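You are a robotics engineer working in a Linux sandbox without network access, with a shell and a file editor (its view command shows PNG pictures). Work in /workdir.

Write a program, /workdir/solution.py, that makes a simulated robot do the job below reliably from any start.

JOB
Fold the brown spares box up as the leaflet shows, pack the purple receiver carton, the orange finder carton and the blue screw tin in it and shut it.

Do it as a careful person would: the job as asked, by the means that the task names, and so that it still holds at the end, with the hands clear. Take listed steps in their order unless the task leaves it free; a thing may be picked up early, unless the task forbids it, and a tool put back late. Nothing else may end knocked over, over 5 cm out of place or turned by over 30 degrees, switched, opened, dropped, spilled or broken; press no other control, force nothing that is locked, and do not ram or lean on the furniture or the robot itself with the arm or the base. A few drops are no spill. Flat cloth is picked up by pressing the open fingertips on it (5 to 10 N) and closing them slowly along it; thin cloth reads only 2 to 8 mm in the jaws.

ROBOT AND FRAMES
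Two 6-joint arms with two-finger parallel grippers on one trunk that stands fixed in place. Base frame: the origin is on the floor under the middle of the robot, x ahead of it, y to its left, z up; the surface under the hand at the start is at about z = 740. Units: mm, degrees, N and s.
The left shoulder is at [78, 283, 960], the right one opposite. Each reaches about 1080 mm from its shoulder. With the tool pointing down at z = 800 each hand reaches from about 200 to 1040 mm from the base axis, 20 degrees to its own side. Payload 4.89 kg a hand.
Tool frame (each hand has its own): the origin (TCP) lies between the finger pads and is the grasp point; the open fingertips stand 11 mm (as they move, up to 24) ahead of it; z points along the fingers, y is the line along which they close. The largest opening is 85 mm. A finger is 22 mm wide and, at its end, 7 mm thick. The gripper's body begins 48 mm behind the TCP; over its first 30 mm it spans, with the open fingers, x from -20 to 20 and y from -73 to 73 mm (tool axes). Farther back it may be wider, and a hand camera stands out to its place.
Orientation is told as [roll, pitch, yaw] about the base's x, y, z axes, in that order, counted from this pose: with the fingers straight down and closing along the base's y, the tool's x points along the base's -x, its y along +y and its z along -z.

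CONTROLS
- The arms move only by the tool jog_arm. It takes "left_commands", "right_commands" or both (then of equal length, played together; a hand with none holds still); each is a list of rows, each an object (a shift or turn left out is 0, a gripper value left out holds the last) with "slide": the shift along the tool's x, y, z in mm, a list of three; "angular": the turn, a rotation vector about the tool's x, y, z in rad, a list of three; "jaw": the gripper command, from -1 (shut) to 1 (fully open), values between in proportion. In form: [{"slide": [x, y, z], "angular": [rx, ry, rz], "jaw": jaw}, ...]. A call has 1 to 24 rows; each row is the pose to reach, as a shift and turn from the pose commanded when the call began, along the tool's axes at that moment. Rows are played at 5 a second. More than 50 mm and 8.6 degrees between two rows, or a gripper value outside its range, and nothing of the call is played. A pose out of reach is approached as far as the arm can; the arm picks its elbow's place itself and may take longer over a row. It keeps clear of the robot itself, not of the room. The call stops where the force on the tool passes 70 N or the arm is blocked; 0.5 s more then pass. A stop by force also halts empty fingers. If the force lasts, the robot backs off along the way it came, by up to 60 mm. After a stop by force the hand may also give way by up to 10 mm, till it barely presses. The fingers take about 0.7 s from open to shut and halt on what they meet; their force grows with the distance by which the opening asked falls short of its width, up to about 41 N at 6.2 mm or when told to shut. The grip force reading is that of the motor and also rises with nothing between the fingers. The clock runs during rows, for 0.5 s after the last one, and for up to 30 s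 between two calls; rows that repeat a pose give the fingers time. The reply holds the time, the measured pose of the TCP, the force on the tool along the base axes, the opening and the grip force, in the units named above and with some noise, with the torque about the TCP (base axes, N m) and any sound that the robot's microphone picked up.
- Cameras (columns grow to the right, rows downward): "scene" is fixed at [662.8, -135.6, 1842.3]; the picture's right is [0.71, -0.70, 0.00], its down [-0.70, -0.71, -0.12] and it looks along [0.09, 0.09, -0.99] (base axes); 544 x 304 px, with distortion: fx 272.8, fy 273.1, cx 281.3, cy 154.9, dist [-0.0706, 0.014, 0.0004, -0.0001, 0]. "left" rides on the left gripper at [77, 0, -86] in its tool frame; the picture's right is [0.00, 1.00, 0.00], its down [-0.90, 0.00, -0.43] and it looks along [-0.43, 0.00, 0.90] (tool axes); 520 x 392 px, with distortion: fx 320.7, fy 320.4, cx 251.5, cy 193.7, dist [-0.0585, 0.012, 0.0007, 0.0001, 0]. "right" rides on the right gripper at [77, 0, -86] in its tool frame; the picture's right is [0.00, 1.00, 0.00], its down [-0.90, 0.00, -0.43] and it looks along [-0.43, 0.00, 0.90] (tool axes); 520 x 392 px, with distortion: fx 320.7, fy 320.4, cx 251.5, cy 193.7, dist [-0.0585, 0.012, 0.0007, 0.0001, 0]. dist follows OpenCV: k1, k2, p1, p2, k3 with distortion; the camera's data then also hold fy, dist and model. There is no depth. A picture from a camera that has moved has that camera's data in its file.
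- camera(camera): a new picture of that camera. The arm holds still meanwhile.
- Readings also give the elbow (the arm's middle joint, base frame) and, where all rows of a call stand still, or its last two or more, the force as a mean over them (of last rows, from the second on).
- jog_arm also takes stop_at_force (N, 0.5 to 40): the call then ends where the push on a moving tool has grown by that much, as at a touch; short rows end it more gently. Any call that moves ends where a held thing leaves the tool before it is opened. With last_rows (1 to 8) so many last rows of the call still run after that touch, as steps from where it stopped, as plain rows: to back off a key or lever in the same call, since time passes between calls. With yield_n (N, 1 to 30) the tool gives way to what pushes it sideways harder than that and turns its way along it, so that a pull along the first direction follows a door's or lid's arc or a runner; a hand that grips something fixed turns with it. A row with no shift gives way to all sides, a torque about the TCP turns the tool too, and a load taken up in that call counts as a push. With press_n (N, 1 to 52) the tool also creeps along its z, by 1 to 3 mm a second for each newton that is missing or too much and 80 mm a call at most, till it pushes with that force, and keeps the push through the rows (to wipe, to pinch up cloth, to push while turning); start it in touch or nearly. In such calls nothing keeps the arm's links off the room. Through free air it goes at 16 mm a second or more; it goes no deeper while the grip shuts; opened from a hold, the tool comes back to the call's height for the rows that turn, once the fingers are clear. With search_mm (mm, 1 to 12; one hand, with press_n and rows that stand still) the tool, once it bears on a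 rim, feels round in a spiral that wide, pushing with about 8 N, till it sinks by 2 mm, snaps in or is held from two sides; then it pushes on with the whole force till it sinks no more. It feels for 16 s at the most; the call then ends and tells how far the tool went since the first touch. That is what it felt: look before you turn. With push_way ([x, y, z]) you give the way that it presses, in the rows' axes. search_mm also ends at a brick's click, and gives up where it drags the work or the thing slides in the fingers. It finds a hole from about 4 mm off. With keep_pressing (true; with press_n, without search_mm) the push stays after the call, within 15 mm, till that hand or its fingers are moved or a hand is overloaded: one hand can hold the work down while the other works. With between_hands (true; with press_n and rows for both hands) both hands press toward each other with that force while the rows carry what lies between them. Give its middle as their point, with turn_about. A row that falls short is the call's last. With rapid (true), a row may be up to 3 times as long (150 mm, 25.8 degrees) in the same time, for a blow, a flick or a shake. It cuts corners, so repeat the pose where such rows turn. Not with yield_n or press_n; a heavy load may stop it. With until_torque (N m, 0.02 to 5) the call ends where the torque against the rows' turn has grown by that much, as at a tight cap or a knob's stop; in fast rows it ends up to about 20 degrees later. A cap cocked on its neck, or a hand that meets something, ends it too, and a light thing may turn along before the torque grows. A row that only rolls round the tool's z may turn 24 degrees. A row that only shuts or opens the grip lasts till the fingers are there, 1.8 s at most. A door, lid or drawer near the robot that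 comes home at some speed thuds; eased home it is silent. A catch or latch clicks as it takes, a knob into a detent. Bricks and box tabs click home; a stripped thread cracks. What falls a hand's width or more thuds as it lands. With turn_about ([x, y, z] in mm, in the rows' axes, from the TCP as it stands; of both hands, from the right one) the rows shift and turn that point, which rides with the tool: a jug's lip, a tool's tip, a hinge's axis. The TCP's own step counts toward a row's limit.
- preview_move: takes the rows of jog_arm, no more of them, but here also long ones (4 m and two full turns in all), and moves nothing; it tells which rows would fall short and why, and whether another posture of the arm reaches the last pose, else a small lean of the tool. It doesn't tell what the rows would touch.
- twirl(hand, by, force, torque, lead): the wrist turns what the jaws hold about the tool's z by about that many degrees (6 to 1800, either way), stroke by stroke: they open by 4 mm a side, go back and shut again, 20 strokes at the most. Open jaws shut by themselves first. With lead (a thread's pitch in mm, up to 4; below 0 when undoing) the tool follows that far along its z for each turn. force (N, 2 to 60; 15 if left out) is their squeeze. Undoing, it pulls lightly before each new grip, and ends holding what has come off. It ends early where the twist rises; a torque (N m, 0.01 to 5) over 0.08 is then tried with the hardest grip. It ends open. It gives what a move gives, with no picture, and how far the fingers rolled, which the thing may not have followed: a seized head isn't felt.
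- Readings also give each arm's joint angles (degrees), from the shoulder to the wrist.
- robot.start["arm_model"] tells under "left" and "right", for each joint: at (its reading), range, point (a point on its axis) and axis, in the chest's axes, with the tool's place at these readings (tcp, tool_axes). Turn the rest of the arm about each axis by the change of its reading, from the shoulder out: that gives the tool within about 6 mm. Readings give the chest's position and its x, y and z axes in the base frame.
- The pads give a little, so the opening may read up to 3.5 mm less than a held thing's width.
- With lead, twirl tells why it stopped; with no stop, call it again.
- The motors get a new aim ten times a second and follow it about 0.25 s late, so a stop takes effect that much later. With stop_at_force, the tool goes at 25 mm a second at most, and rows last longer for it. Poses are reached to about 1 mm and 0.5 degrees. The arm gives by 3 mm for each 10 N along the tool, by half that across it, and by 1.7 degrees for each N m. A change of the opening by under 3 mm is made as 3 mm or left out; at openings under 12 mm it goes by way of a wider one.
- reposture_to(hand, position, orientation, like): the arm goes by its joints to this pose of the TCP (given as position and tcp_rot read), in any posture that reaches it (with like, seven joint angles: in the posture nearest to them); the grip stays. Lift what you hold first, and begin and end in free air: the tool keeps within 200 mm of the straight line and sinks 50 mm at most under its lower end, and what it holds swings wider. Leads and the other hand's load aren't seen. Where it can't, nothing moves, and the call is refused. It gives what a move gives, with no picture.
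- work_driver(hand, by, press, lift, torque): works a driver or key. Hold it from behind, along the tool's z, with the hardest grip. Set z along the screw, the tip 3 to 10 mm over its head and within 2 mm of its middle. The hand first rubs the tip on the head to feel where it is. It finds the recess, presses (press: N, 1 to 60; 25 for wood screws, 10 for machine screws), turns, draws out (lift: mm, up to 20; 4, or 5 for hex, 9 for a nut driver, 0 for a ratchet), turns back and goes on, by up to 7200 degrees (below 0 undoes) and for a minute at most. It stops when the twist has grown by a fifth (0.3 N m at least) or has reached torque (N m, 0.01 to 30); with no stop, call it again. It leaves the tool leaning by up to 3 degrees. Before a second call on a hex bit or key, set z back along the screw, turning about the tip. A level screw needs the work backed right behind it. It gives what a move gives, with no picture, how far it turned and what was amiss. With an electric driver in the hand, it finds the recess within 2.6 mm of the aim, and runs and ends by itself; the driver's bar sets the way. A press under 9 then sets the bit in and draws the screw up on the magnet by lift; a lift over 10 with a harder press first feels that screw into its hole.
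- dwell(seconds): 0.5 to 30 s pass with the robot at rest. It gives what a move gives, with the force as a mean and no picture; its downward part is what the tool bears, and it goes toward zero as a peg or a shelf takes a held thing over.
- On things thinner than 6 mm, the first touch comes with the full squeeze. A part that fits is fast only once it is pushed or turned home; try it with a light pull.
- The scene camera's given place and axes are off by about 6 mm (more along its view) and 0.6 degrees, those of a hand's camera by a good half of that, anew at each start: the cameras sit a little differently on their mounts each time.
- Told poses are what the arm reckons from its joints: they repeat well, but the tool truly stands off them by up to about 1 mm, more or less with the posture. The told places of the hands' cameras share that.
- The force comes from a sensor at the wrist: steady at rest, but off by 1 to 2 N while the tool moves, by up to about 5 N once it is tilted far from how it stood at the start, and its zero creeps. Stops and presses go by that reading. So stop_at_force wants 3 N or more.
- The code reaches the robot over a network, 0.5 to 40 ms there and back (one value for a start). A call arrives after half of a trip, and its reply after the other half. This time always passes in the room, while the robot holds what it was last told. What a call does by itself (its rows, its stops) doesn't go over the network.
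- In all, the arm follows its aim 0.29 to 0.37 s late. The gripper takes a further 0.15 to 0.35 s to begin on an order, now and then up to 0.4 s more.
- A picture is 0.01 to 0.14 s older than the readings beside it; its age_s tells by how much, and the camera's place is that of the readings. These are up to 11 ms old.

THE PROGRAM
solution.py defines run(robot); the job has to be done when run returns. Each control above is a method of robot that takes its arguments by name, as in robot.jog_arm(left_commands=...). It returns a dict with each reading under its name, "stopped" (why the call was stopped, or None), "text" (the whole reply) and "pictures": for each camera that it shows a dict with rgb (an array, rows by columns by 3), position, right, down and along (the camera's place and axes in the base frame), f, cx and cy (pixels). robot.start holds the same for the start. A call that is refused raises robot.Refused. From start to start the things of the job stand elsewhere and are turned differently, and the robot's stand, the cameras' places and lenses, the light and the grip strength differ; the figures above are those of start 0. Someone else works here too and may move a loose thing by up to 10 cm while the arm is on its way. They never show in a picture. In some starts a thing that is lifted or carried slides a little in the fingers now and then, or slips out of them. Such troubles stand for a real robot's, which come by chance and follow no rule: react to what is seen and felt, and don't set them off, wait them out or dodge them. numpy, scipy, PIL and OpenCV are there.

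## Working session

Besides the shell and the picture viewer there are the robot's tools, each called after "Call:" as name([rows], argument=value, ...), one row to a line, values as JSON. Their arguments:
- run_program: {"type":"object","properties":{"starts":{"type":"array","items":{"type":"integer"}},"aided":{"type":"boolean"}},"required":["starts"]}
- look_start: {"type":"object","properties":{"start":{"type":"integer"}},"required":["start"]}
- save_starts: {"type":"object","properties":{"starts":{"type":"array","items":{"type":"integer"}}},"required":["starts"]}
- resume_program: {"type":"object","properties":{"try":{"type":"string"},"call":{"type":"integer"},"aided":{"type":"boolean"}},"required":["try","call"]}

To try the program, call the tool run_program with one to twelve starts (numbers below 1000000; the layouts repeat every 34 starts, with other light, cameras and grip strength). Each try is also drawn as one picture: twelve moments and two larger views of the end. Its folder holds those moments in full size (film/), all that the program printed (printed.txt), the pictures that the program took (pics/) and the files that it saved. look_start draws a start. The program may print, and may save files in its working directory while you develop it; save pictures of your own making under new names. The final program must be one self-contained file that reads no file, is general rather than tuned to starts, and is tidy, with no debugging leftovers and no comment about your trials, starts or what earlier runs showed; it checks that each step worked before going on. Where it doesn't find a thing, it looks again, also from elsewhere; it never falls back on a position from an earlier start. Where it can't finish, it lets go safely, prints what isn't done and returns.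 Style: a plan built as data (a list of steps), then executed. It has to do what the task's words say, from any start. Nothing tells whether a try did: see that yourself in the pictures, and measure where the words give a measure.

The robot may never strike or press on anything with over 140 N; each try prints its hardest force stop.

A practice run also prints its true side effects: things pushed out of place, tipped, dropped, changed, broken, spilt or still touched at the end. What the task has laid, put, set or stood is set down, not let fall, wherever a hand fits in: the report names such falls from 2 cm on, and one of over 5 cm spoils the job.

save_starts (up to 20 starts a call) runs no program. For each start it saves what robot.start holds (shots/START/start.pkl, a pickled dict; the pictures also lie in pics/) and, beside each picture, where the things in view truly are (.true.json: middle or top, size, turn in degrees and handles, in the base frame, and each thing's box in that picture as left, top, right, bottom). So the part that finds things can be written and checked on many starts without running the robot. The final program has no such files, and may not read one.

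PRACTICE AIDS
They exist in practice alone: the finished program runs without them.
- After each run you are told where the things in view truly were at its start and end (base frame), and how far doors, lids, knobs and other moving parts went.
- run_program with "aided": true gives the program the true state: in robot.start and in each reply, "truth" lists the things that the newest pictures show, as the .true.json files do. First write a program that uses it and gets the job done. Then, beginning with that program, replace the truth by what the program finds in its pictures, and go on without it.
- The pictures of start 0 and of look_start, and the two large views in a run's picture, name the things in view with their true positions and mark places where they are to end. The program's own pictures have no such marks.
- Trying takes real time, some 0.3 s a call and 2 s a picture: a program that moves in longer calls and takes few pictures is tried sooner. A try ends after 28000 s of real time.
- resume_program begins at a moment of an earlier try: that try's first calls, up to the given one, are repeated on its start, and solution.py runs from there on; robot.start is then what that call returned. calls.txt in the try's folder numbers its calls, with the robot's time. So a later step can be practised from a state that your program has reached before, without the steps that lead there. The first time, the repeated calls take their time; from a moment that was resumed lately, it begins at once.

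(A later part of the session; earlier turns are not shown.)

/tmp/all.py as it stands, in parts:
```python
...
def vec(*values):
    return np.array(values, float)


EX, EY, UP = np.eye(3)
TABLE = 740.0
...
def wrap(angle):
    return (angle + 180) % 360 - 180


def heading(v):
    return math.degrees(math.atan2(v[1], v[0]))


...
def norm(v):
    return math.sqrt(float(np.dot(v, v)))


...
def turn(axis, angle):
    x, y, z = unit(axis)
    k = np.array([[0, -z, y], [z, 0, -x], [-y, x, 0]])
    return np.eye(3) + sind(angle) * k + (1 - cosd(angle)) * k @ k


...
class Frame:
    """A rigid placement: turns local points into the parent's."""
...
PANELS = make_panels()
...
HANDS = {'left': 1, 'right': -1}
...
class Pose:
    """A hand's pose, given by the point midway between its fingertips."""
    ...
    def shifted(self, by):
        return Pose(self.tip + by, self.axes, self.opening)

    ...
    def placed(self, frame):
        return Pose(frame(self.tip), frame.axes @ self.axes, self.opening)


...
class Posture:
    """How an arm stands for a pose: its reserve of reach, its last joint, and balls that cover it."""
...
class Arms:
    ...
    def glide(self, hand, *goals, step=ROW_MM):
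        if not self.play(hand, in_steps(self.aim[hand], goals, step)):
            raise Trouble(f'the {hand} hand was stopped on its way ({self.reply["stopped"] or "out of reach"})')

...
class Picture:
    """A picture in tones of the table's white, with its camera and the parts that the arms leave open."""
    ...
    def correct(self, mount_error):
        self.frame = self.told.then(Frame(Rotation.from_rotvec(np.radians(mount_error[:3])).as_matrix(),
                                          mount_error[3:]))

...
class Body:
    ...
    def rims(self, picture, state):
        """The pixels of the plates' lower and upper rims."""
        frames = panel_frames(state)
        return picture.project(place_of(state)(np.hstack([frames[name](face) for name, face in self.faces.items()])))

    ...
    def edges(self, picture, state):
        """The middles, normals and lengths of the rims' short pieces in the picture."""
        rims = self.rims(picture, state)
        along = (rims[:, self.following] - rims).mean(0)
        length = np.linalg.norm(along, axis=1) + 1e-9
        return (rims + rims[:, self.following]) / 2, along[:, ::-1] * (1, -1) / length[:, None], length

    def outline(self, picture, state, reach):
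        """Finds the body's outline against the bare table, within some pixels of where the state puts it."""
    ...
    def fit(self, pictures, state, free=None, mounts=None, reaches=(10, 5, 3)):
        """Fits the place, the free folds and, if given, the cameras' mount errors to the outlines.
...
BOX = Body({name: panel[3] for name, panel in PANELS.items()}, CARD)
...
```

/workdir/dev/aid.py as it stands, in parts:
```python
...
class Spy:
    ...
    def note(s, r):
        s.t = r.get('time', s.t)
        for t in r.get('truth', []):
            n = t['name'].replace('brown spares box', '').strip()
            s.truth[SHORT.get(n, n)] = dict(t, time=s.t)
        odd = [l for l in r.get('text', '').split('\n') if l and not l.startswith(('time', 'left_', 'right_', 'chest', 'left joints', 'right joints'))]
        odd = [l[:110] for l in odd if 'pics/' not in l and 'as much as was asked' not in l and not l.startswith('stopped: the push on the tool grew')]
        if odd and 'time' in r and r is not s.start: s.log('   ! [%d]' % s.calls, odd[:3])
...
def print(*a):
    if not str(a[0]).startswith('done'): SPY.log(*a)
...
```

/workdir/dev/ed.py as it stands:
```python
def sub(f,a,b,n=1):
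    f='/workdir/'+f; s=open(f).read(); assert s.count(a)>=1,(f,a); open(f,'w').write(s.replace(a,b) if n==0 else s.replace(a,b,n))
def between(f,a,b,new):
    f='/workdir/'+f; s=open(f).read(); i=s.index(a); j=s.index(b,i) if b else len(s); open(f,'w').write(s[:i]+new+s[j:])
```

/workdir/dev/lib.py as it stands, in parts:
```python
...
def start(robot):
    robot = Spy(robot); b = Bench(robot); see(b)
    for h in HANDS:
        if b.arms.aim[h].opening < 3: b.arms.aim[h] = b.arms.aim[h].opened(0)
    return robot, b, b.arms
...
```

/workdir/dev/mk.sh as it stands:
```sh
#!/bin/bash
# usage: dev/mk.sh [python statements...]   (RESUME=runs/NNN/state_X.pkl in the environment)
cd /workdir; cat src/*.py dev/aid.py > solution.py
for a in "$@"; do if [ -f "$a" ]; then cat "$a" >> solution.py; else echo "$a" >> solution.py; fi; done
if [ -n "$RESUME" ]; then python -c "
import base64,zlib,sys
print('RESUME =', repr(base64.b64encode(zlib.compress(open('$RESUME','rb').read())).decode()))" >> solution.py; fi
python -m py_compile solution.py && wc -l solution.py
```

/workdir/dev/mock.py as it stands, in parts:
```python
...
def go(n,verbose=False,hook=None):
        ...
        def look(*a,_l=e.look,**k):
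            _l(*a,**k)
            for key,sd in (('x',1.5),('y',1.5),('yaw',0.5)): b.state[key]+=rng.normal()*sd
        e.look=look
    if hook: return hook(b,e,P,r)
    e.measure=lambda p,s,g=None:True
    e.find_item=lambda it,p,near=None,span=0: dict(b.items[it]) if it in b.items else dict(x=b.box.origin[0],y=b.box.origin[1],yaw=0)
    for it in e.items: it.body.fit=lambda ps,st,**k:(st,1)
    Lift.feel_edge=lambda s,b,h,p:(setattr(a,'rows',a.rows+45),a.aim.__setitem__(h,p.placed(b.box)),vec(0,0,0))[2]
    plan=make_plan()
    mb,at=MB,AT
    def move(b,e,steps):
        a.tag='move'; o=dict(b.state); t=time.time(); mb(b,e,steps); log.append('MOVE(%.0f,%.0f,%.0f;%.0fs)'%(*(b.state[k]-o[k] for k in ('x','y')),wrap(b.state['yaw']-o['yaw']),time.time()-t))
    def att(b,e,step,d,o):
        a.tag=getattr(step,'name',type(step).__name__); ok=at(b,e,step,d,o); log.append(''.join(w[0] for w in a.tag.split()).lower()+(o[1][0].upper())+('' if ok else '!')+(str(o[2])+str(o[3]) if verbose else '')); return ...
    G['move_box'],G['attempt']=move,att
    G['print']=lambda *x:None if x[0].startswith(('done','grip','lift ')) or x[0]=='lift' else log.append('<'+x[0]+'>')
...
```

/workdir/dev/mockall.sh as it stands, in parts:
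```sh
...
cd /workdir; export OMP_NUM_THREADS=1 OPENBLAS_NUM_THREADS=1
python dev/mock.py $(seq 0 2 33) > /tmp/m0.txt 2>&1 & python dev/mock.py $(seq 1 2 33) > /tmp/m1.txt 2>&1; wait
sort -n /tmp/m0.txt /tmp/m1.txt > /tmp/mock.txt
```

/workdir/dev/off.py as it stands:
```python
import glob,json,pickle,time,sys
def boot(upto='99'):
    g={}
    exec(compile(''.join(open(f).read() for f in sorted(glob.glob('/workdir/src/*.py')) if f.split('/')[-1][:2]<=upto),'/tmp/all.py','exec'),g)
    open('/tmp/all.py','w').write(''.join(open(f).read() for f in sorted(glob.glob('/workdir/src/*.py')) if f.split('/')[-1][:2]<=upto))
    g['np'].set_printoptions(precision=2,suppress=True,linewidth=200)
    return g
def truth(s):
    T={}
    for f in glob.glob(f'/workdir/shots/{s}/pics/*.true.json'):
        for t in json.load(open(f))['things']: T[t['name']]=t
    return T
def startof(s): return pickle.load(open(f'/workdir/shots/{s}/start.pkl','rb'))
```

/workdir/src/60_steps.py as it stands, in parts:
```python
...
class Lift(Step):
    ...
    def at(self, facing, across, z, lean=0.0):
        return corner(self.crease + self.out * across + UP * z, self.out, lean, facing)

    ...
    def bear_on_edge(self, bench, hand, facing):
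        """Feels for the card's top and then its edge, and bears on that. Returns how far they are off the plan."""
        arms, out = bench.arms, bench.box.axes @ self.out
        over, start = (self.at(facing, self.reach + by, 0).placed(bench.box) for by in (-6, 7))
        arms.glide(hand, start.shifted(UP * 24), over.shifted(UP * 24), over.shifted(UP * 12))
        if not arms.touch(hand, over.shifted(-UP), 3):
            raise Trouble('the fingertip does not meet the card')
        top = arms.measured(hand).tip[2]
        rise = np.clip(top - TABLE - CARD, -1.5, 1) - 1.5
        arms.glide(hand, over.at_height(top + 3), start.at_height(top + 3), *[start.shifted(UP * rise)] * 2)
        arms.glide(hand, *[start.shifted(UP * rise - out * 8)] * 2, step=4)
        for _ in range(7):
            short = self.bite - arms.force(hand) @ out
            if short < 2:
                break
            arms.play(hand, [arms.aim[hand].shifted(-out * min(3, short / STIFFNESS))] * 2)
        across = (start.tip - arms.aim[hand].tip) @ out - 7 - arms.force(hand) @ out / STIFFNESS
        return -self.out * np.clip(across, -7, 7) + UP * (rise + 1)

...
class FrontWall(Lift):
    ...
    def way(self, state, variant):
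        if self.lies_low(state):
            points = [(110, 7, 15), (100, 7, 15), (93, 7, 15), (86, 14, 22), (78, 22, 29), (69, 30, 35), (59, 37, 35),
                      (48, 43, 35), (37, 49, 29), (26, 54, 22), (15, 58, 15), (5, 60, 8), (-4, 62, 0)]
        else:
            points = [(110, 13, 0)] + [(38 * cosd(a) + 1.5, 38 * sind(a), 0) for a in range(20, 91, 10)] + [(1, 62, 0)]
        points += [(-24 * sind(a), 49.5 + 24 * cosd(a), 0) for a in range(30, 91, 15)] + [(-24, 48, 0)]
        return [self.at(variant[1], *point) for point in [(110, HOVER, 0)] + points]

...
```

```bash
cd /workdir && cat > /tmp/e2.py <<'EOF'
from ed import *
sub('src/60_steps.py', "arms.glide(hand, start.shifted(UP * 24), over.shifted(UP * 24), over.shifted(UP * 12))", "arms.glide(hand, over.shifted(UP * 12))")
sub('src/60_steps.py', "[(110, 7, 15), (100, 7, 15), (93, 7, 15),", "[(108, 2, 0), (102, 7, 15), (93, 7, 15),")
sub('dev/mock.py', "Lift.feel_edge=lambda s,b,h,p:(setattr(a,'rows',a.rows+45),a.aim.__setitem__(h,p.placed(b.box)),vec(0,0,0))[2]", "Lift.prise=lambda s,b,h,f:(setattr(a,'rows',a.rows+60),a.aim.__setitem__(h,s.at(f,s.reach+10,30).placed(b.box)),vec(0,0,0))[2]")
EOF
PYTHONPATH=dev python /tmp/e2.py; RESUME=runs/055_start5/state_75.pkl dev/mk.sh "OVERRIDE=True; ATTEMPTS=3; STOP_AFTER='flap'"; sed -n 1,200p dev/dry.py | head -40
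```

```text
1961 solution.py
# runs solution.py against a crude stand-in robot, only to catch Python errors
import runpy,pickle,sys,os,copy,numpy as np,json,glob
from scipy.spatial.transform import Rotation as R
n=int(sys.argv[1]) if len(sys.argv)>1 else 19
os.makedirs('/tmp/dry',exist_ok=True); os.chdir('/tmp/dry'); os.system('rm -f *')
D=np.diag([-1.,1,-1])
class Robot:
    class Refused(Exception): pass
    def __init__(s):
        s.start=pickle.load(open(f'/workdir/shots/{n}/start.pkl','rb')); s.r=dict(s.start); s.k=0
        s.r['truth']=s.start['truth']=json.load(open(glob.glob(f'/workdir/shots/{n}/pics/*scene.true.json')[0]))['things']
    def jog_arm(s,**kw):
        r=s.r=dict(s.r); s.k+=1
        if s.k>60: raise s.Refused('enough')
        for h in ('left','right'):
            if h+'_commands' in kw:
                row=kw[h+'_commands'][-1]; A=R.from_euler('xyz',r[h+'_tcp_rot'],degrees=True).as_matrix()@D
                r[h+'_position']=list(r[h+'_position']+A@row['slide']); r[h+'_tcp_rot']=list(R.from_matrix(A@R.from_rotvec(row['angular']).as_matrix()@D).as_euler('xyz',degrees=True))
                if 'jaw' in row: r[h+'_opening']=(row['jaw']+1)*42.5
        r['stopped']='touch' if 'stop_at_force' in kw else None; return r
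    def dwell(s,seconds): return s.r
    def camera(s,camera): return {'pictures':s.start['pictures'],'truth':s.r['truth']}
runpy.run_path('/workdir/solution.py')['run'](Robot())
os.system('tail -n 4 log.txt | cut -c1-200; tail -n 1 trace.txt')
```

Call:
resume_program(try="055_start5", call=75, aided=true)

```text
start 5: the program ran to its end; ended at 559 s after 212 calls; force stops 1, the hardest at 90 N; side effects: none; picture: runs/058_start5/film.png
truly, at the start (base frame, mm): brown spares box middle [767.0, 51.0, 741.0], turned 127.0 degrees; purple receiver carton middle [423.0, 151.0, 749.0], turned 180.0 degrees; brown spares box inside top [765.0, 50.0, 743.0], turned 127.0 degrees; orange finder carton middle [433.0, 35.0, 749.0], turned -100.0 degrees; blue screw tin middle [994.0, -7.0, 749.0], turned 140.0 degrees; brown spares box lid flap middle [538.0, -123.0, 741.0], turned to 0.0 degrees (shut 90.0, open 0.0); brown spares box lid middle [611.0, -68.0, 741.0], turned to -0.0 degrees (shut 90.0, open 0.0); leaflet middle [688.0, 402.0, 873.0], turned -17.0 degrees; brown spares box left lid wing middle [669.0, -149.0, 741.0], turned to 0.0 degrees (shut 90.0, open 0.0); brown spares box right lid wing middle [547.0, 10.0, 741.0], turned to 0.0 degrees (shut 90.0, open 0.0); brown spares box back wall middle [686.0, -10.0, 741.0], turned to -0.0 degrees (shut 90.0, open 0.0); brown spares box left back ear middle [754.0, -97.0, 741.0], turned to 0.0 degrees (shut 90.0, open 0.0); brown spares box right back ear middle [620.0, 78.0, 741.0], turned to 0.0 degrees (shut 90.0, open 0.0); brown spares box right side middle [699.0, 139.0, 741.0], turned to -0.0 degrees (shut 90.0, open 0.0); brown spares box left side middle [834.0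, -37.0, 741.0], turned to 0.0 degrees (shut 90.0, open 0.0); brown spares box right front ear middle [781.0, 201.0, 741.0], turned to -0.0 degrees (shut 90.0, open 0.0)
truly, at the end (base frame, mm): brown spares box middle [640.0, 104.0, 742.0], turned -142.0 degrees; purple receiver carton middle [423.0, 151.0, 749.0], turned 180.0 degrees; brown spares box inside top [641.0, 103.0, 743.0], turned -142.0 degrees; orange finder carton middle [433.0, 35.0, 749.0], turned -100.0 degrees; blue screw tin middle [994.0, -7.0, 749.0], turned 140.0 degrees; brown spares box inner wall middle [586.0, 173.0, 798.0], turned to 72.7 degrees (shut 90.0, open 0.0); brown spares box wall top middle [574.0, 188.0, 783.0], turned to 23.4 degrees (shut 90.0, open 0.0); brown spares box right front ear middle [549.0, 127.0, 765.0], turned to 87.9 degrees (shut 90.0, open 0.0); brown spares box right side middle [572.0, 51.0, 766.0], turned to 90.7 degrees (shut 90.0, open 0.0); brown spares box front wall middle [584.0, 176.0, 761.0], turned to 52.1 degrees (shut 90.0, open 0.0); brown spares box right back ear middle [641.0, 6.0, 765.0], turned to 81.1 degrees (shut 90.0, open 0.0); brown spares box left front ear middle [639.0, 197.0, 765.0], turned to 88.1 degrees (shut 90.0, open 0.0); brown spares box left side middle [708.0, 157.0, 766.0], turned to 90.9 degrees (shut 90.0, open 0.0); brown spares box left back ear middle [734.0, 80.0, 765.0], turned to 82.3 degrees (shut 90.0, open 0.0); brown spares box back wall middle [702.0, 25.0, 742.0], turned to -0.0 degrees (shut 90.0, open 0.0); brown spares box right lid wing middle [685.0, -115.0, 742.0], turned to 0.0 degrees (shut 90.0, open 0.0)
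truly, parts that move: brown spares box lid flap turns from 90 (shut) to 0 (open) degrees: 0 at the start, 0 to 0 on the way, 0 at the end; brown spares box lid turns from 90 (shut) to 0 (open) degrees: -0 at the start, -0.1 to 0.1 on the way, 0 at the end; brown spares box left lid wing turns from 90 (shut) to 0 (open) degrees: 0 at the start, 0 to 0.1 on the way, 0.1 at the end; brown spares box right lid wing turns from 90 (shut) to 0 (open) degrees: 0 at the start, 0 to 0 on the way, 0 at the end; brown spares box back wall turns from 90 (shut) to 0 (open) degrees: -0 at the start, -0.2 to 0.1 on the way, -0 at the end; brown spares box left back ear turns from 90 (shut) to 0 (open) degrees: 0 at the start, -66.9 to 162.5 on the way, 82.3 at the end; brown spares box right back ear turns from 90 (shut) to 0 (open) degrees: 0 at the start, -40.1 to 160.8 on the way, 81.1 at the end; brown spares box right side turns from 90 (shut) to 0 (open) degrees: -0 at the start, -0 to 94.6 on the way, 90.7 at the end
```

```bash
cd /workdir && cat runs/$(ls runs | tail -1)/log.txt | cut -c1-150
```

```text
[75 158s] fold the left side up ('right', (0, 1), ((35, 40, 3.0), 30, 0, 1))
  see#0 r ok d=(0.1 -0.6 0.2) 0.1s 
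  see#1 r ok d=(-1.0 0.4 -0.4) ls 94/94 lfe -38/-38 lbe -38/-38 0.3s 
  -> True ls=94 lfe=-38 lbe=-38
[103 223s] turn the left back ear in ('right', (5, 90), ((35, 40, 3.0), 30, 0, 1))
  see#2 r ok d=(-1.6 0.4 -0.3) ls 85/85 lbe 5/83 0.3s BAD
  -> True lbe=83 ls=85
[109 237s] turn the right front ear in ('left', (0, 0), ((-35, 40, 3.0), 30, 120, 1))
  see#3 l ok d=(1.8 2.8 -0.1) 0.2s 
  see#4 l ok d=(1.3 3.2 -0.2) rs 88/87 rfe 89/84 0.3s 
  -> True rfe=84 rs=87
[127 273s] turn the right back ear in ('left', (0, 0), ((-35, -40, 3.0), 30, 180, 1))
  see#5 l ok d=(0.7 4.5 -0.2) 0.1s 
  see#6 l ok d=(0.2 5.0 -0.1) rs 88/88 rbe 83/81 0.3s 
  -> True rbe=81 rs=88
[144 303s] move
  see#7 l ok d=(2.6 1.6 -0.0) 0.2s 
  moved -122 59 -270
[157 334s] turn the left front ear in ('left', (5, 270), ((35, 40, 3.0), 30, 60, 1))
  see#8 l ok d=(2.3 -2.6 0.1) 0.2s 
  see#9 l ok d=(2.6 -1.8 0.2) ls 85/85 lfe 87/83 0.3s 
  -> True lfe=83 ls=85
[172 366s] stand the front wall up ('left', (0, 1), ((0, 35, 3.0), 42, 60, 1))
  see#10 l ok d=(3.3 -1.9 0.3) 0.2s 
  see#11 l ok d=(3.1 -2.9 0.4) front 61/52 top 25/13 inner 8/40 1.1s BAD
  -> True front=52 top=13 inner=40
[218 445s] roll the inner wall in ('left', (0, -1), ((0, 35, 3.0), 42, 60, 1))
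  see#12 l ok d=(2.5 -2.6 0.4) front 50/52 top 80/29 inner 100/73 0.4s 
  -> False front=52 top=29 inner=73
[238 475s] roll the inner wall in ('left', (0, -1), ((0, 35, 3.0), 42, 60, 1))
   ! [255] ['stops so far: 1, the hardest at 90 N', 'stopped in row 2 (right hand): the force on the tool passed its limit at 90 N (the readings are f
roll the inner wall in: the left hand was stopped on its way (stopped in row 2 (right hand): the force on the tool passed its limit at 90 N (the readi
   ! [256] ['stops so far: 1, the hardest at 90 N']
   ! [257] ['stops so far: 1, the hardest at 90 N']
   ! [258] ['stops so far: 1, the hardest at 90 N']
   ! [259] ['stops so far: 1, the hardest at 90 N']
   ! [260] ['stops so far: 1, the hardest at 90 N']
   ! [261] ['stops so far: 1, the hardest at 90 N']
   ! [262] ['stops so far: 1, the hardest at 90 N']
  see#13 l ok d=(2.8 -2.5 -0.1) front 30/41 top 79/23 inner 100/73 0.2s 
  -> False front=41 top=23 inner=73
[263 512s] roll the inner wall in ('left', (0, -1), ((0, 35, 3.0), 42, 90, 1))
   ! [264] ['stops so far: 1, the hardest at 90 N']
   ! [265] ['stops so far: 1, the hardest at 90 N']
   ! [266] ['stops so far: 1, the hardest at 90 N']
   ! [267] ['stops so far: 1, the hardest at 90 N']
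   ! [268] ['stops so far: 1, the hardest at 90 N']
   ! [269] ['stops so far: 1, the hardest at 90 N']
   ! [270] ['stops so far: 1, the hardest at 90 N']
   ! [271] ['stops so far: 1, the hardest at 90 N']
  see#14 l ok d=(3.7 2.4 -0.1) top 43/23 inner 56/73 0.2s 
   ! [273] ['stops so far: 1, the hardest at 90 N']
   ! [274] ['stops so far: 1, the hardest at 90 N']
   ! [275] ['stops so far: 1, the hardest at 90 N']
   ! [276] ['stops so far: 1, the hardest at 90 N']
   ! [277] ['stops so far: 1, the hardest at 90 N']
   ! [278] ['stops so far: 1, the hardest at 90 N']
   ! [279] ['stops so far: 1, the hardest at 90 N', 'stopped in row 3 (left hand): the held thing left the tool; the commanded pose is now the measure
roll the inner wall in: the left hand was stopped on its way (stopped in row 3 (left hand): the held thing left the tool; the commanded pose is now th
   ! [280] ['stops so far: 1, the hardest at 90 N']
   ! [281] ['stops so far: 1, the hardest at 90 N']
   ! [282] ['stops so far: 1, the hardest at 90 N']
   ! [283] ['stops so far: 1, the hardest at 90 N']
   ! [284] ['stops so far: 1, the hardest at 90 N']
   ! [285] ['stops so far: 1, the hardest at 90 N']
   ! [286] ['stops so far: 1, the hardest at 90 N']
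  see#15 l ok d=(1.8 -2.3 0.1) front 48/52 top 80/23 inner 100/73 0.2s 
  -> False front=52 top=23 inner=73
Stopped: cannot roll the inner wall in. Not done: roll the inner wall in; press the tabs home; fold the right wing up; fold the left wing up; fold the
end: 287 calls 559s cpu 13s front=52 inner=73 lbe=82 lfe=88 ls=91 rbe=81 rfe=88 rs=91 top=23
```

```bash
cd /workdir; sed -i 's/odd = \[l\[:110\] for l in odd if /odd = [l[:110] for l in odd if "stops so far" not in l and /' dev/aid.py; awk '$1>=84 && $1<=102' runs/058_start5/trace.txt | sed 's/L0 tip\[[^]]*\] F\[[^]]*\] op[^ ]* //' | cut -c1-130; echo; awk '$1>=181 && $1<=257' runs/058_start5/trace.txt | sed 's/R0 tip\[[^]]*\] F\[[^]]*\] op[^ ]* //' | cut -c1-130
```

```text
84 177s R24 tip[ -6.4  45.7 258.9] F[-0.3  0.1 -0.6] op0.0/24  
85 178s R1 tip[  3.2  17.6 264.7] F[ 0.1  0.2 -0.3] op0.0/23  
86 179s R1 tip[  3.3  18.2 263.7] F[-0.   0.1 -0.4] op0.0/24  
88 181s R6 tip[-152.3   -0.7   79.6] F[-0.3 -0.1  0.4] op0.0/23  
89 182s R2 tip[-139.2   -0.2   12.5] F[-0.4 -0.1  0.2] op0.0/24  
90 183s R4 tip[-139.6   -0.7    3.5] F[-0.2  0.   0.9] op0.0/19 stop_=3 STOP 
91 184s R4 tip[-152.4    0.2    0.5] F[1.4 0.4 4.6] op0.0/24  
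92 186s R3 tip[-146.2    0.2    0.3] F[-2.8 -0.2  4. ] op0.0/23  
93 187s R2 tip[-145.4    0.1    0.4] F[-7.9 -0.   3.3] op0.0/19  
94 188s R2 tip[-145.3    0.2    0.4] F[-12.   -0.7   2.9] op0.0/19  
95 189s R2 tip[-145.1    0.2    0.5] F[-17.7  -0.    2.3] op0.0/19  
96 191s R7 tip[-138.    -0.1   25. ] F[-21.8  -0.5   6.6] op0.0/19  ls=31
97 192s R3 tip[-152.4    0.3   20.1] F[ 0.1 -0.1 -0.4] op0.0/24  ls=11
98 197s R21 tip[-66.    0.2  24.5] F[-12.8   3.2  17. ] op0.0/18  lbe=-20 lfe=-20 ls=145
99 217s R0 tip[-62.   -0.4  17.9] F[-6.1  0.5  7.1] op0.0/19 secon=20  lbe=-67 lfe=-67 ls=157
100 220s R11 tip[-132.3    0.7   79.9] F[-0.5 -0.3 -0.6] op0.0/24  lbe=-38 lfe=-38 ls=94
101 222s R5 tip[  3.2  18.5 234.8] F[-0.6  0.1 -0.7] op0.0/24  
102 223s R1 tip[  3.5  18.1 235.1] F[-0.4  0.2 -0.6] op0.0/22  

181 382s L12 tip[ 30.  -11.5 194.6] F[-0.  -0.2  0.4] op0.0/24  
182 382s L1 tip[ 29.8 -11.6 194.7] F[-0.1 -0.5 -0.2] op0.0/24  
184 385s L6 tip[   0.9 -197.6   79.8] F[-0.2  0.2  0. ] op0.0/24  
185 386s L2 tip[   0.6 -183.    11.7] F[-0.1 -0.2  0. ] op0.0/23  
186 388s L4 tip[   0.6 -182.2    3. ] F[ 0.2 -0.6  2. ] op0.0/19 stop_=3 STOP 
187 389s L4 tip[   0.  -194.9   -0. ] F[0.7 1.3 4.5] op0.0/24  
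188 390s L4 tip[  -0.  -187.8    0.1] F[-0.2 -3.1  4.9] op0.0/24  
189 391s L2 tip[   0.4 -185.5    0.1] F[ 1.1 -5.8  6.4] op0.0/20  
190 392s L2 tip[   0.4 -185.5    0.2] F[  0.7 -13.3   7.5] op0.0/19  
191 395s L12 tip[  -0.4 -160.1   32.9] F[-0.6 -5.4  1.9] op0.0/19  front=2 inner=46 top=14
192 397s L4 tip[  -0.2 -196.7   32.8] F[ 0.1 -0.1  0.1] op0.0/24  front=0 inner=20 top=1
193 398s L1 tip[  -0.1 -182.    12.4] F[-0.7 -0.2  0.3] op0.0/23  
194 399s L4 tip[  -0.3 -182.2    0.3] F[-0.2 -0.7  1.9] op0.0/23 stop_=3 STOP 
195 401s L4 tip[   0.4 -194.7   -0. ] F[ 1.1 -1.6 10.1] op0.0/24  
196 402s L4 tip[   0.3 -188.2    0.2] F[ 1.2 -6.7 11.4] op0.0/24  
197 403s L2 tip[   0.1 -185.8   -0. ] F[ 1.  -7.1 11.6] op0.0/23  
198 404s L2 tip[  -0.3 -183.     0.2] F[ 1.  -7.  11.7] op0.0/24  
199 405s L2 tip[  -0.1 -181.1    0.2] F[  0.1 -10.4  11.7] op0.0/19  
200 406s L2 tip[  -0.2 -181.     0.2] F[ -0.1 -13.1  12.3] op0.0/19  
201 409s L12 tip[   0.7 -156.7   31.4] F[-0.5 -4.1  1.8] op0.0/19  front=4 inner=50 top=13
202 411s L4 tip[   0.6 -192.7   31. ] F[-0.3  0.1  0.3] op0.0/23  front=0 inner=22 top=1
203 411s L1 tip[   0.7 -182.3   12. ] F[-0.  -0.2  0.3] op0.0/23  
204 413s L4 tip[   0.5 -181.9    0.2] F[ 0.2 -0.5  1.9] op0.0/23 stop_=3 STOP 
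205 414s L4 tip[  -0.  -195.     0.1] F[-0.7  0.3  8.3] op0.0/23  
206 416s L4 tip[  -0.4 -188.9    0.1] F[ 1.3 -6.  10.5] op0.0/24  
207 417s L2 tip[  -0.5 -186.2    0.2] F[ 0.7 -6.7 11.1] op0.0/24  
208 418s L2 tip[  -0.5 -182.6    0.2] F[ 0.3 -6.9 10.7] op0.0/24  
209 419s L2 tip[  -0.5 -180.5    0.2] F[ 0.3 -8.2 10.9] op0.0/19  
210 420s L2 tip[  -0.4 -180.2    0.2] F[  1.8 -14.5  12.6] op0.0/19  inner=23
211 423s L12 tip[  -0.2 -156.1   31.5] F[-0.9 -4.8  1.6] op0.0/19  front=6 inner=49 top=12
212 424s L4 tip[  -0.  -192.3   31.2] F[-0.1  0.6  0.3] op0.0/24  front=0 inner=24 top=1
213 429s L21 tip[ -0.7 -57.4  56.7] F[ 3.2 -5.9 23.8] op0.0/19  front=91 inner=71 lfe=94 rfe=95 rs=87 top=20
214 440s L0 tip[ -0.8 -56.5  56.3] F[ 2.7 -4.4 23.3] op0.0/19 secon=10  inner=62 rfe=96 top=28
215 442s L7 tip[  -0.2 -118.1  115.6] F[ 0.1 -0.1 -0.2] op0.0/24  front=52 inner=40 lfe=83 rfe=85 top=13
216 444s L8 tip[ 29.2 -13.2 195.8] F[-0.2 -0.7  0.3] op0.0/24  
217 445s L1 tip[ 29.3 -12.7 195.6] F[ 0.  -0.7 -0.1] op0.0/23  
219 449s L14 tip[  -0.8 -125.1   97.8] F[-1.5 -0.6  0.4] op80.9/0  
220 452s L8 tip[ -0.4 -53.6  68.3] F[-1.5 -3.   0. ] op71.5/1  front=89 lfe=90 rfe=90
221 453s L3 tip[  0.1 -60.2  64.6] F[-0.7 -1.9  1.1] op54.1/1  
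222 455s L3 tip[ -0.8 -59.4  39.7] F[-1.5 -2.9  1.1] op56.4/2  front=88 inner=64 lfe=89 rfe=89 top=21
223 457s L3 tip[ -0.2 -59.2  29.8] F[-3.1  0.2  3.3] op44.5/1  front=90 inner=86 lfe=91 rfe=90 top=27
224 458s L3 tip[ -0.1 -63.6  24.6] F[-1.2 -0.8  3.1] op29.9/2  front=89 inner=112 lfe=90
225 459s L3 tip[ -0.5 -63.2  19.6] F[-0.4 -0.9  6.4] op29.9/3  front=90 inner=116 top=28
226 460s L3 tip[ -0.6 -63.   15. ] F[-0.3 -0.5  6.2] op30.4/3  inner=118 ls=86 top=30
227 462s L3 tip[ -0.6 -63.8   8.7] F[-0.3 -2.   4.5] op28.3/4  inner=122 top=29
228 463s L3 tip[ -0.3 -65.3   7. ] F[-1.1  3.1  0.1] op25.5/4  inner=125 ls=87 top=30
229 465s L3 tip[ -0.3 -67.3   6.8] F[-0.7  4.6  0.1] op21.6/6  inner=124 top=37
230 466s L3 tip[ -0.3 -69.3   6.7] F[-1.3  5.1 -0.1] op17.7/6  top=44
231 468s L3 tip[  0.  -71.8   7.9] F[-1.4  4.9 -0.7] op13.3/5  inner=123 rs=88 top=51
232 469s L3 tip[ -0.1 -73.2   8.5] F[-1.1  4.3  0.1] op9.9/8  front=91 inner=122 ls=88 top=56
233 470s L4 tip[ -0.2 -73.5   8.4] F[-0.6 -0.5  0.1] op9.1/29  inner=121 top=58
234 472s L4 tip[ -0.3 -72.4  11. ] F[-0.5  1.4  0.4] op30.4/1  front=90 inner=116 top=46
235 473s L2 tip[  0.4 -73.5  80.6] F[ 0.1 -0.5 -0.2] op29.9/0  front=52 inner=73 lfe=86 rfe=86 top=29
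236 474s L3 tip[ 47.6 -36.9 175.4] F[ 0.3 -0.6 -0.8] op0.0/23  
237 475s L1 tip[ 47.9 -36.7 175.6] F[-0.1 -0.6 -0.6] op0.0/22  
239 478s L7 tip[  -0.2 -125.8   95.8] F[-0.4 -0.6  0.1] op80.3/0  
240 480s L8 tip[ -0.4 -53.8  69. ] F[-0.5 -3.4 -0.2] op72.8/1  front=84 lfe=89 rfe=89
241 481s L3 tip[ -0.1 -59.9  64.8] F[-0.9 -1.6  0.3] op54.1/1  front=85
242 483s L3 tip[ -0.  -59.8  39.7] F[-1.3 -3.7  1.2] op57.7/1  front=74 lfe=88 rfe=88 top=28
243 485s L3 tip[ -0.8 -60.3  27.4] F[-1.3 -5.4  0.4] op46.3/6  front=69 inner=97 ls=90 rs=90 top=25
244 486s L3 tip[ -0.5 -61.2  25.5] F[-1.7  3.7  1.9] op42.4/25  front=72 inner=114 lfe=89 rfe=89 top=8
245 487s L3 tip[ -0.6 -60.7  23.1] F[1.7 4.  9.9] op42.4/25  front=76 inner=116 lfe=94 ls=91 rfe=94 rs=92 top=7
246 488s L3 tip[ -0.6 -61.3  21.8] F[ 1.4  0.2 16.7] op42.9/26  front=78 lfe=95 ls=92 rfe=95
247 489s L3 tip[ -0.9 -62.6  18.2] F[ 1.8 -1.5 22.1] op45.2/26  inner=118 top=6
248 491s L3 tip[ -0.9 -62.2  17.8] F[ 1.2  6.3 17.7] op44.7/26  front=79
249 492s L3 tip[ -0.7 -62.   17.7] F[-0.3 13.4 14.4] op44.7/26  
250 493s L3 tip[ -0.8 -62.4  17.8] F[ 1.  20.2  9.7] op44.7/27  
251 494s L3 tip[ -0.8 -64.   17.8] F[-0.8 23.1  6.3] op44.5/27  front=78 inner=117 top=7
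252 496s L3 tip[ -0.8 -65.1  18. ] F[ 0.4 26.2  7.7] op44.5/27  lfe=94 rfe=94
253 497s L4 tip[ -0.8 -65.4  18. ] F[ 2.  21.5  8.5] op44.5/28  
254 499s L4 tip[ -0.9 -65.2  17.7] F[ 2.  19.4  8. ] op44.5/27  front=79 inner=118 top=6
255 500s L2 tip[ -1.7 -71.6  51.1] F[-1.1 -0.6  0.4] op36.4/1 STOP front=45 inner=86 lfe=88 ls=91 rfe=88 rs=91 top=29
256 502s L4 tip[ -0.6 -71.1  51.8] F[ 0.1 -0.3  0.5] op50.4/0  front=41 inner=77 top=24
257 504s L5 tip[ -0.6 -72.6 121.7] F[ 0.3 -0.1 -0.9] op50.4/0  inner=73 top=23
```

```bash
cd /workdir && cat dev/off.py; cat > dev/dumps.py <<'EOF'
import pickle,glob,sys,numpy as np,cv2
G={}
exec(''.join(open(f).read() for f in sorted(glob.glob('/workdir/src/*.py'))),G); globals().update(G)
np.set_printoptions(precision=1,suppress=True,linewidth=200)
def load(run): return pickle.load(open(f'/workdir/runs/{run}/dumps.pkl','rb'))
def pic(d,mount=None):
    data=dict(d['data']); data['rgb']=cv2.imdecode(data['rgb'],1)[...,::-1]
    p=Picture(d['camera'],data,d['mount'] if mount is None else mount,[Posture(d['shoulder'][h],Pose(*q)) for h,q in d['poses'].items()]); p.rgb=data['rgb']; return p
def full(d): return {**dict.fromkeys(PANELS,0.0),**d['truth']}
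def draw(p,state,col=(0,255,0),im=None,k=2):
    im=cv2.resize(np.uint8(p.rgb[...,::-1]),None,fx=k,fy=k,interpolation=cv2.INTER_CUBIC) if im is None else im
    r=BOX.rims(p,state)
    for s in BOX.spans.values(): cv2.polylines(im,[np.int32((r[1,s]+.5)*k*16-8)],True,col,1,cv2.LINE_AA,4)
    return im
EOF
cat > /tmp/v1.py <<'EOF'
from dumps import *
for run in ('055_start5','055_start15','055_start8'):
    D=load(run); print(run,len(D))
    for d in D[:26]:
        if d['camera']=='scene' or not d['truth']: continue
        t=full(d); p=pic(d,np.zeros(6)); s,m=BOX.fit([p],t,reaches=(10,6,3)); q=pic(d); s2,m2=BOX.fit([q],t,reaches=(10,6,3))
        e=vec(s['x']-t['x'],s['y']-t['y'],0); h=heading(p.told.axes[:,0]); 
        print(d['n'],d['camera'][0],'right@%4.0f'%h,'eye',(p.told.origin-vec(t['x'],t['y'],TABLE)).round(),'base',e[:2],'cam',(turn(UP,-h)@e)[:2],'yaw %.1f m %.2f'%(wrap(s['yaw']-t['yaw']),m),'| cal',vec(s2['x']-t['x'],s2['y']-t['y'],wrap(s2['yaw']-t['yaw'])))
EOF
PYTHONPATH=dev python /tmp/v1.py
```

```text
import glob,json,pickle,time,sys
def boot(upto='99'):
    g={}
    exec(compile(''.join(open(f).read() for f in sorted(glob.glob('/workdir/src/*.py')) if f.split('/')[-1][:2]<=upto),'/tmp/all.py','exec'),g)
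    open('/tmp/all.py','w').write(''.join(open(f).read() for f in sorted(glob.glob('/workdir/src/*.py')) if f.split('/')[-1][:2]<=upto))
    g['np'].set_printoptions(precision=2,suppress=True,linewidth=200)
    return g
def truth(s):
    T={}
    for f in glob.glob(f'/workdir/shots/{s}/pics/*.true.json'):
        for t in json.load(open(f))['things']: T[t['name']]=t
    return T
def startof(s): return pickle.load(open(f'/workdir/shots/{s}/start.pkl','rb'))Traceback (most recent call last):
  File "/tmp/v1.py", line 1, in <module>
    from dumps import *
  File "/workdir/dev/dumps.py", line 1, in <module>
    import pickle,glob,sys,numpy as np,cv2
ModuleNotFoundError: No module named 'cv2'
```

```bash
cd /workdir && echo $PYTHONPATH; which python; PYTHONPATH=dev:$PYTHONPATH python /tmp/v1.py
```

```text
/bin/python
055_start5 26
1 l right@-150 eye [ 22.   8. 350.] base [-4.3 -0.2] cam [ 3.8 -1.9] yaw 0.3 m 0.75 | cal [-4.3 -0.2  0.3]
2 l right@-150 eye [-53. -36. 421.] base [-4.4 -0.9] cam [ 4.2 -1.4] yaw 0.2 m 0.79 | cal [-4.4 -0.9  0.2]
3 l right@-150 eye [-124.  -91.  421.] base [-4.6 -0.6] cam [ 4.3 -1.8] yaw 0.2 m 0.80 | cal [-4.6 -0.6  0.2]
4 r right@  30 eye [ -6. -27. 350.] base [1.4 1.7] cam [2.1 0.8] yaw 0.1 m 0.74 | cal [1.4 1.7 0.1]
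5 r right@  30 eye [-46. -36. 350.] base [1.9 1.7] cam [2.5 0.5] yaw 0.1 m 0.75 | cal [1.9 1.7 0.1]
6 r right@-150 eye [-118.  -90.  419.] base [-2.1 -2.7] cam [3.1 1.3] yaw 0.0 m 0.81 | cal [-2.1 -2.7  0. ]
7 l right@  30 eye [-27.  33. 321.] base [-0.6 -1.4] cam [-1.2 -0.9] yaw 0.5 m 0.78 | cal [-3.  -0.5  0.3]
8 l right@  30 eye [-29.  33. 359.] base [-1.  -1.7] cam [-1.7 -1. ] yaw 0.4 m 0.73 | cal [-3.8 -1.2  0.1]
9 r right@-150 eye [ 24. -34. 320.] base [-1.3 -3.1] cam [2.7 2. ] yaw -0.1 m 0.75 | cal [ 0.9 -0.5  0. ]
10 r right@-150 eye [ 26. -34. 359.] base [-1.8 -2.8] cam [2.9 1.5] yaw -0.3 m 0.74 | cal [ 0.1 -0.2 -0.1]
11 r right@-120 eye [ 28. -35. 389.] base [ 0.7 -2.9] cam [2.2 2.1] yaw -0.1 m 0.68 | cal [0.9 0.1 0.1]
12 r right@-120 eye [ 25. -34. 358.] base [ 0.5 -3.8] cam [3.  2.3] yaw -0.9 m 0.67 | cal [ 0.8 -0.7 -0.7]
13 r right@-120 eye [ 28. -35. 359.] base [ 0.8 -4.3] cam [3.4 2.8] yaw -0.7 m 0.71 | cal [ 0.7 -1.3 -0.5]
14 r right@-150 eye [  2. -56. 359.] base [-1.3 -3.6] cam [2.9 2.5] yaw -0.6 m 0.68 | cal [-0.  -1.2 -0.5]
15 l right@  -0 eye [ -2.  53. 320.] base [-1.4 -1.7] cam [-1.4 -1.7] yaw -0.0 m 0.85 | cal [-3.3 -0.3 -0.2]
16 l right@  -0 eye [-10.  54. 290.] base [-2.3 -2.5] cam [-2.3 -2.5] yaw 0.0 m 0.85 | cal [-3.7 -0.8 -0.1]
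17 l right@  30 eye [-54.  16. 389.] base [-0.9 -2.1] cam [-1.8 -1.4] yaw 0.0 m 0.65 | cal [-4.1 -2.3 -0.2]
18 l right@  60 eye [-55.  15. 361.] base [ 0.5 -1.1] cam [-0.7 -1. ] yaw -0.0 m 0.78 | cal [-2.9 -2.9 -0.1]
19 l right@ 120 eye [ 17. -28. 391.] base [-1.8 -0.2] cam [0.8 1.7] yaw -0.2 m 0.79 | cal [-1.6 -3.8 -0.2]
20 l right@ -30 eye [ 14.  46. 390.] base [-1.9 -3. ] cam [-0.2 -3.6] yaw 0.1 m 0.84 | cal [-3.6  0.3 -0.1]
21 l right@   0 eye [ 13.  51. 291.] base [-1.4 -2.5] cam [-1.5 -2.5] yaw 0.1 m 0.93 | cal [-3.4 -0.1 -0. ]
22 l right@   0 eye [-33.  40. 320.] base [-2.1 -2. ] cam [-2.1 -2. ] yaw 0.2 m 0.95 | cal [-4.1  0.5  0. ]
23 l right@  -0 eye [-34.  40. 319.] base [-1.5 -2.1] cam [-1.5 -2.1] yaw 0.4 m 0.95 | cal [-3.5  0.4  0.2]
24 l right@  -0 eye [-35.  39. 320.] base [-2.1 -2.3] cam [-2.1 -2.3] yaw 0.4 m 0.95 | cal [-4.1  0.2  0.3]
25 l right@   0 eye [-31.  40. 319.] base [-1.7 -2.2] cam [-1.7 -2.2] yaw 0.5 m 0.95 | cal [-3.7  0.2  0.3]
055_start15 26
1 l right@ 120 eye [  2.  25. 350.] base [ 1.  -8.1] cam [-7.6  3.2] yaw 0.5 m 0.49 | cal [ 1.  -8.1  0.5]
2 l right@  90 eye [-28. -63. 351.] base [-2.  -5.7] cam [-5.7  2.1] yaw 0.1 m 0.75 | cal [-2.  -5.7  0.1]
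3 l right@ -60 eye [  32. -153.  421.] base [ 3.1 -3.2] cam [4.3 1. ] yaw 0.5 m 0.79 | cal [ 3.1 -3.2  0.5]
4 r right@ -90 eye [-124.   27.  349.] base [-5.9  0.9] cam [-0.9 -5.9] yaw 0.3 m 0.97 | cal [-5.9  0.9  0.3]
5 r right@ -90 eye [-41. -56. 348.] base [-5.3  1.3] cam [-1.3 -5.3] yaw 0.4 m 0.95 | cal [-5.3  1.3  0.4]
6 r right@ -90 eye [  30. -144.  419.] base [-5.5  1.2] cam [-1.2 -5.5] yaw 0.5 m 1.00 | cal [-5.5  1.2  0.5]
7 l right@  60 eye [-10. -52. 320.] base [ 0.7 -7.9] cam [-6.5 -4.6] yaw -1.2 m 0.58 | cal [-0.1 -0.5  0.3]
8 r right@ -90 eye [-66.  42. 388.] base [-5.3  1.8] cam [-1.8 -5.3] yaw 0.2 m 0.96 | cal [-0.2 -0.2  0.2]
9 r right@  60 eye [-92.  -0. 287.] base [ 5.3 -2.9] cam [ 0.1 -6.1] yaw 0.1 m 0.93 | cal [2.5 1.  0.2]
10 r right@  60 eye [-91.   0. 288.] base [ 4.7 -3.1] cam [-0.3 -5.6] yaw -0.6 m 0.99 | cal [ 2.2  0.8 -0.6]
11 l right@ -60 eye [ 46.  -0. 321.] base [ 5.9 -6.2] cam [8.3 2.1] yaw 0.1 m 0.53 | cal [ 0.  -0.9 -0.1]
12 l right@ 120 eye [ 42.   0. 289.] base [ 1.8 -9.7] cam [-9.3  3.3] yaw 0.4 m 0.54 | cal [ 0.2 -0.8  0.2]
13 l right@ -30 eye [ 45.   3. 321.] base [ 5.2 -4.7] cam [ 6.8 -1.5] yaw 0.5 m 0.56 | cal [-0.1 -0.   0.3]
14 l right@ 120 eye [ 43.   0. 289.] base [-0.  -6.1] cam [-5.3  3.1] yaw -0.3 m 0.51 | cal [ 0.4 -0.8 -0.5]
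15 l right@ -30 eye [ 44.  30. 291.] base [ 4.6 -4.9] cam [ 6.4 -1.9] yaw 0.6 m 0.57 | cal [-0.2 -0.1  0.2]
16 l right@  60 eye [-45.  28. 321.] base [-2.8 -0.8] cam [-2.1  2.1] yaw 0.4 m 0.46 | cal [-0.  -1.4  0.2]
17 l right@  60 eye [-51.  25. 291.] base [-4.7 -4.8] cam [-6.5  1.6] yaw 0.4 m 0.55 | cal [-0.4 -1.   0.3]
18 r right@  90 eye [-160.  -32.  319.] base [ 5.5 -0.7] cam [-0.7 -5.5] yaw -0.6 m 0.77 | cal [ 0.7  0.8 -0.6]
19 r right@ -90 eye [-42. -29. 359.] base [-4.6  1.3] cam [-1.3 -4.6] yaw -0.5 m 0.95 | cal [ 0.1 -1.  -0.5]
20 l right@ -60 eye [ 50. -28. 320.] base [ 6.  -3.8] cam [6.3 3.3] yaw 0.1 m 0.54 | cal [ 0.7 -1.  -0.2]
21 l right@ -60 eye [ 47. -30. 290.] base [  5.4 -12.7] cam [13.7 -1.6] yaw 0.1 m 0.46 | cal [-0.3 -1.  -0.2]
22 l right@  60 eye [ -0.  49. 389.] base [-3.  -1.7] cam [-3.   1.8] yaw 0.1 m 0.62 | cal [-0.4 -0.6 -0. ]
23 l right@ -30 eye [ -1.  48. 320.] base [5.7 6.2] cam [1.8 8.3] yaw 0.5 m 0.47 | cal [ 0.3 -0.   0.2]
24 l right@ -30 eye [ -1.  48. 320.] base [5.7 6.7] cam [1.6 8.6] yaw 0.5 m 0.44 | cal [0.2 0.1 0.2]
25 l right@ -30 eye [ -3.  47. 320.] base [4.9 5.6] cam [1.4 7.3] yaw 0.6 m 0.46 | cal [-0.5 -0.7  0.3]
055_start8 11
1 l right@ -60 eye [-10. -39. 420.] base [1.2 1.4] cam [-0.6  1.8] yaw -0.6 m 1.00 | cal [ 1.2  1.4 -0.6]
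2 l right@ -60 eye [ -4.  60. 350.] base [0.8 0.9] cam [-0.4  1.1] yaw -0.5 m 0.93 | cal [ 0.8  0.9 -0.5]
3 l right@ 120 eye [-12. 150. 351.] base [ 2.6 -1.9] cam [-2.9 -1.3] yaw -0.7 m 0.95 | cal [ 2.6 -1.9 -0.7]
4 r right@  60 eye [-45. -30. 349.] base [ 0.1 -1.2] cam [-1.  -0.7] yaw -0.2 m 0.63 | cal [ 0.1 -1.2 -0.2]
5 r right@ -90 eye [ -5.  55. 348.] base [1.2 2.9] cam [-2.9  1.2] yaw -0.1 m 0.75 | cal [ 1.2  2.9 -0.1]
6 r right@ -90 eye [-64. 153. 349.] base [0. 3.] cam [-3.  0.] yaw -0.3 m 0.71 | cal [ 0.   3.  -0.3]
7 r right@ 120 eye [-100. -105.  319.] base [ 3.3 -7.5] cam [-8.2  0.9] yaw 0.5 m 0.78 | cal [-0.4  2.   1.2]
8 r right@  90 eye [-104. -107.  288.] base [ 2. -0.] cam [-0. -2.] yaw 0.3 m 0.46 | cal [-0.6  1.5  1. ]
9 r right@  90 eye [-103. -107.  288.] base [2.3 0. ] cam [ 0.  -2.3] yaw 0.1 m 0.42 | cal [-0.2  2.   0.9]
10 r right@  90 eye [-102. -106.  288.] base [1.9 0.5] cam [ 0.5 -1.9] yaw 0.2 m 0.48 | cal [-0.6  2.4  0.9]
```

```bash
cd /workdir && cat > /tmp/v2.py <<'EOF'
from dumps import *
def fitmount(D,tilt):
    P=[pic(d,np.zeros(6)) for d in D]; T=[full(d) for d in D]; told=[p.told for p in P]
    def setm(v):
        for p,f,d in zip(P,told,D):
            tip=d['poses'][d['camera']][0]; R=Rotation.from_rotvec(np.radians([v[6],v[7],0])*tilt).as_matrix()
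            p.told=Frame(R@f.axes,tip+R@(f.origin-tip)); p.correct(v[:6])
    def st(t,v,k): return {**t,'yaw':t['yaw']+v[8+k]}
    v=np.zeros(8+len(D)); sp=np.r_[.4,.4,.4,3,3,7,.3,.3,[.3]*len(D)]
    for reach in (12,8,5,3):
        setm(v); O=[BOX.outline(p,st(t,v,k),reach) for k,(p,t) in enumerate(zip(P,T))]
        def res(v):
            setm(v); m=np.hstack([((BOX.edges(p,st(t,v,k))[0][o[0],o[1]]-o[2])*o[3]).sum(1) for k,(p,t,o) in enumerate(zip(P,T,O))])/(0.25*reach)
            return np.r_[np.sign(m)*np.sqrt(np.log1p(m**2)),v/sp]
        r=least_squares(res,v,max_nfev=8); v=r.x
    setm(v); E=[]
    for p,t in zip(P,T):
        s,m=BOX.fit([p],t,reaches=(6,3)); E.append((s['x']-t['x'],s['y']-t['y']))
    np.set_printoptions(precision=2); print('  tilt',tilt,v[:8],'cost %.0f'%r.cost,'rms %.1f max %.1f'%(np.sqrt((np.array(E)**2).sum(1).mean()),np.linalg.norm(E,axis=1).max()))
for run in ('055_start5','055_start15','055_start8'):
    D=load(run)
    for cam in HANDS:
        d=[x for x in D if x['camera']==cam and x['truth']][:11]; print(run,cam,len(d),d[-1]['mount'])
        for tilt in (0,1): fitmount(d,tilt)
EOF
time PYTHONPATH=dev:$PYTHONPATH python /tmp/v2.py
```

```text
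055_start5 left 11 [-0.1 -0.7 -0.   2.8 -1.8 -2.4]
  tilt 0 [-0.32 -0.73  0.15  5.65 -2.96 -3.68 -0.    0.  ] cost 955 rms 2.4 max 4.0
  tilt 1 [-0.18 -0.67  0.21  4.19 -1.9  -3.16  0.24 -0.37] cost 341 rms 0.6 max 1.1
055_start5 right 9 [-0.03  0.03 -0.12 -3.17  1.52 -3.42]
  tilt 0 [ 0.37  0.12 -0.49 -3.5   5.02 -3.51 -0.   -0.  ] cost 278 rms 0.7 max 1.1
  tilt 1 [ 0.32  0.12 -0.37 -3.38  4.52 -3.48  0.09 -0.02] cost 252 rms 0.6 max 1.0
055_start15 left 11 [-0.    0.01  0.1  -0.38  0.04 13.8 ]
  tilt 0 [ 0.13 -0.2   0.49  0.85  0.77 13.7   0.    0.  ] cost 310 rms 0.6 max 1.4
  tilt 1 [ 0.04 -0.15  0.29  0.54  0.27 13.54  0.1  -0.03] cost 266 rms 0.5 max 0.9
055_start15 right 8 [ 0.34 -0.04  0.01  1.94 -1.94 -2.08]
  tilt 0 [ 0.18  0.27  0.06 -1.55 -3.37 -3.26 -0.   -0.  ] cost 253 rms 0.8 max 1.4
  tilt 1 [ 0.26  0.18  0.17 -1.   -2.91 -3.33 -0.01  0.07] cost 240 rms 0.7 max 1.2
055_start8 left 3 [0. 0. 0. 0. 0. 0.]
  tilt 0 [-0.24 -0.39  1.01  2.45 -0.47 -4.47 -0.    0.  ] cost 155 rms 0.8 max 1.3
  tilt 1 [ 0.12  0.04 -0.43  1.55  1.64 -4.47 -0.1   0.46] cost 66 rms 0.1 max 0.1
055_start8 right 7 [ 0.    0.37 -0.6   3.65  0.42 -8.63]
  tilt 0 [-0.31  0.18  0.59  2.06 -0.84 -9.8  -0.    0.  ] cost 390 rms 1.2 max 2.3
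  tilt 1 [-0.2   0.37  0.43  1.47 -0.05 -9.67 -0.2   0.07] cost 206 rms 0.4 max 0.6
real	0m35.091s
user	0m56.627s
sys	0m0.163s
```

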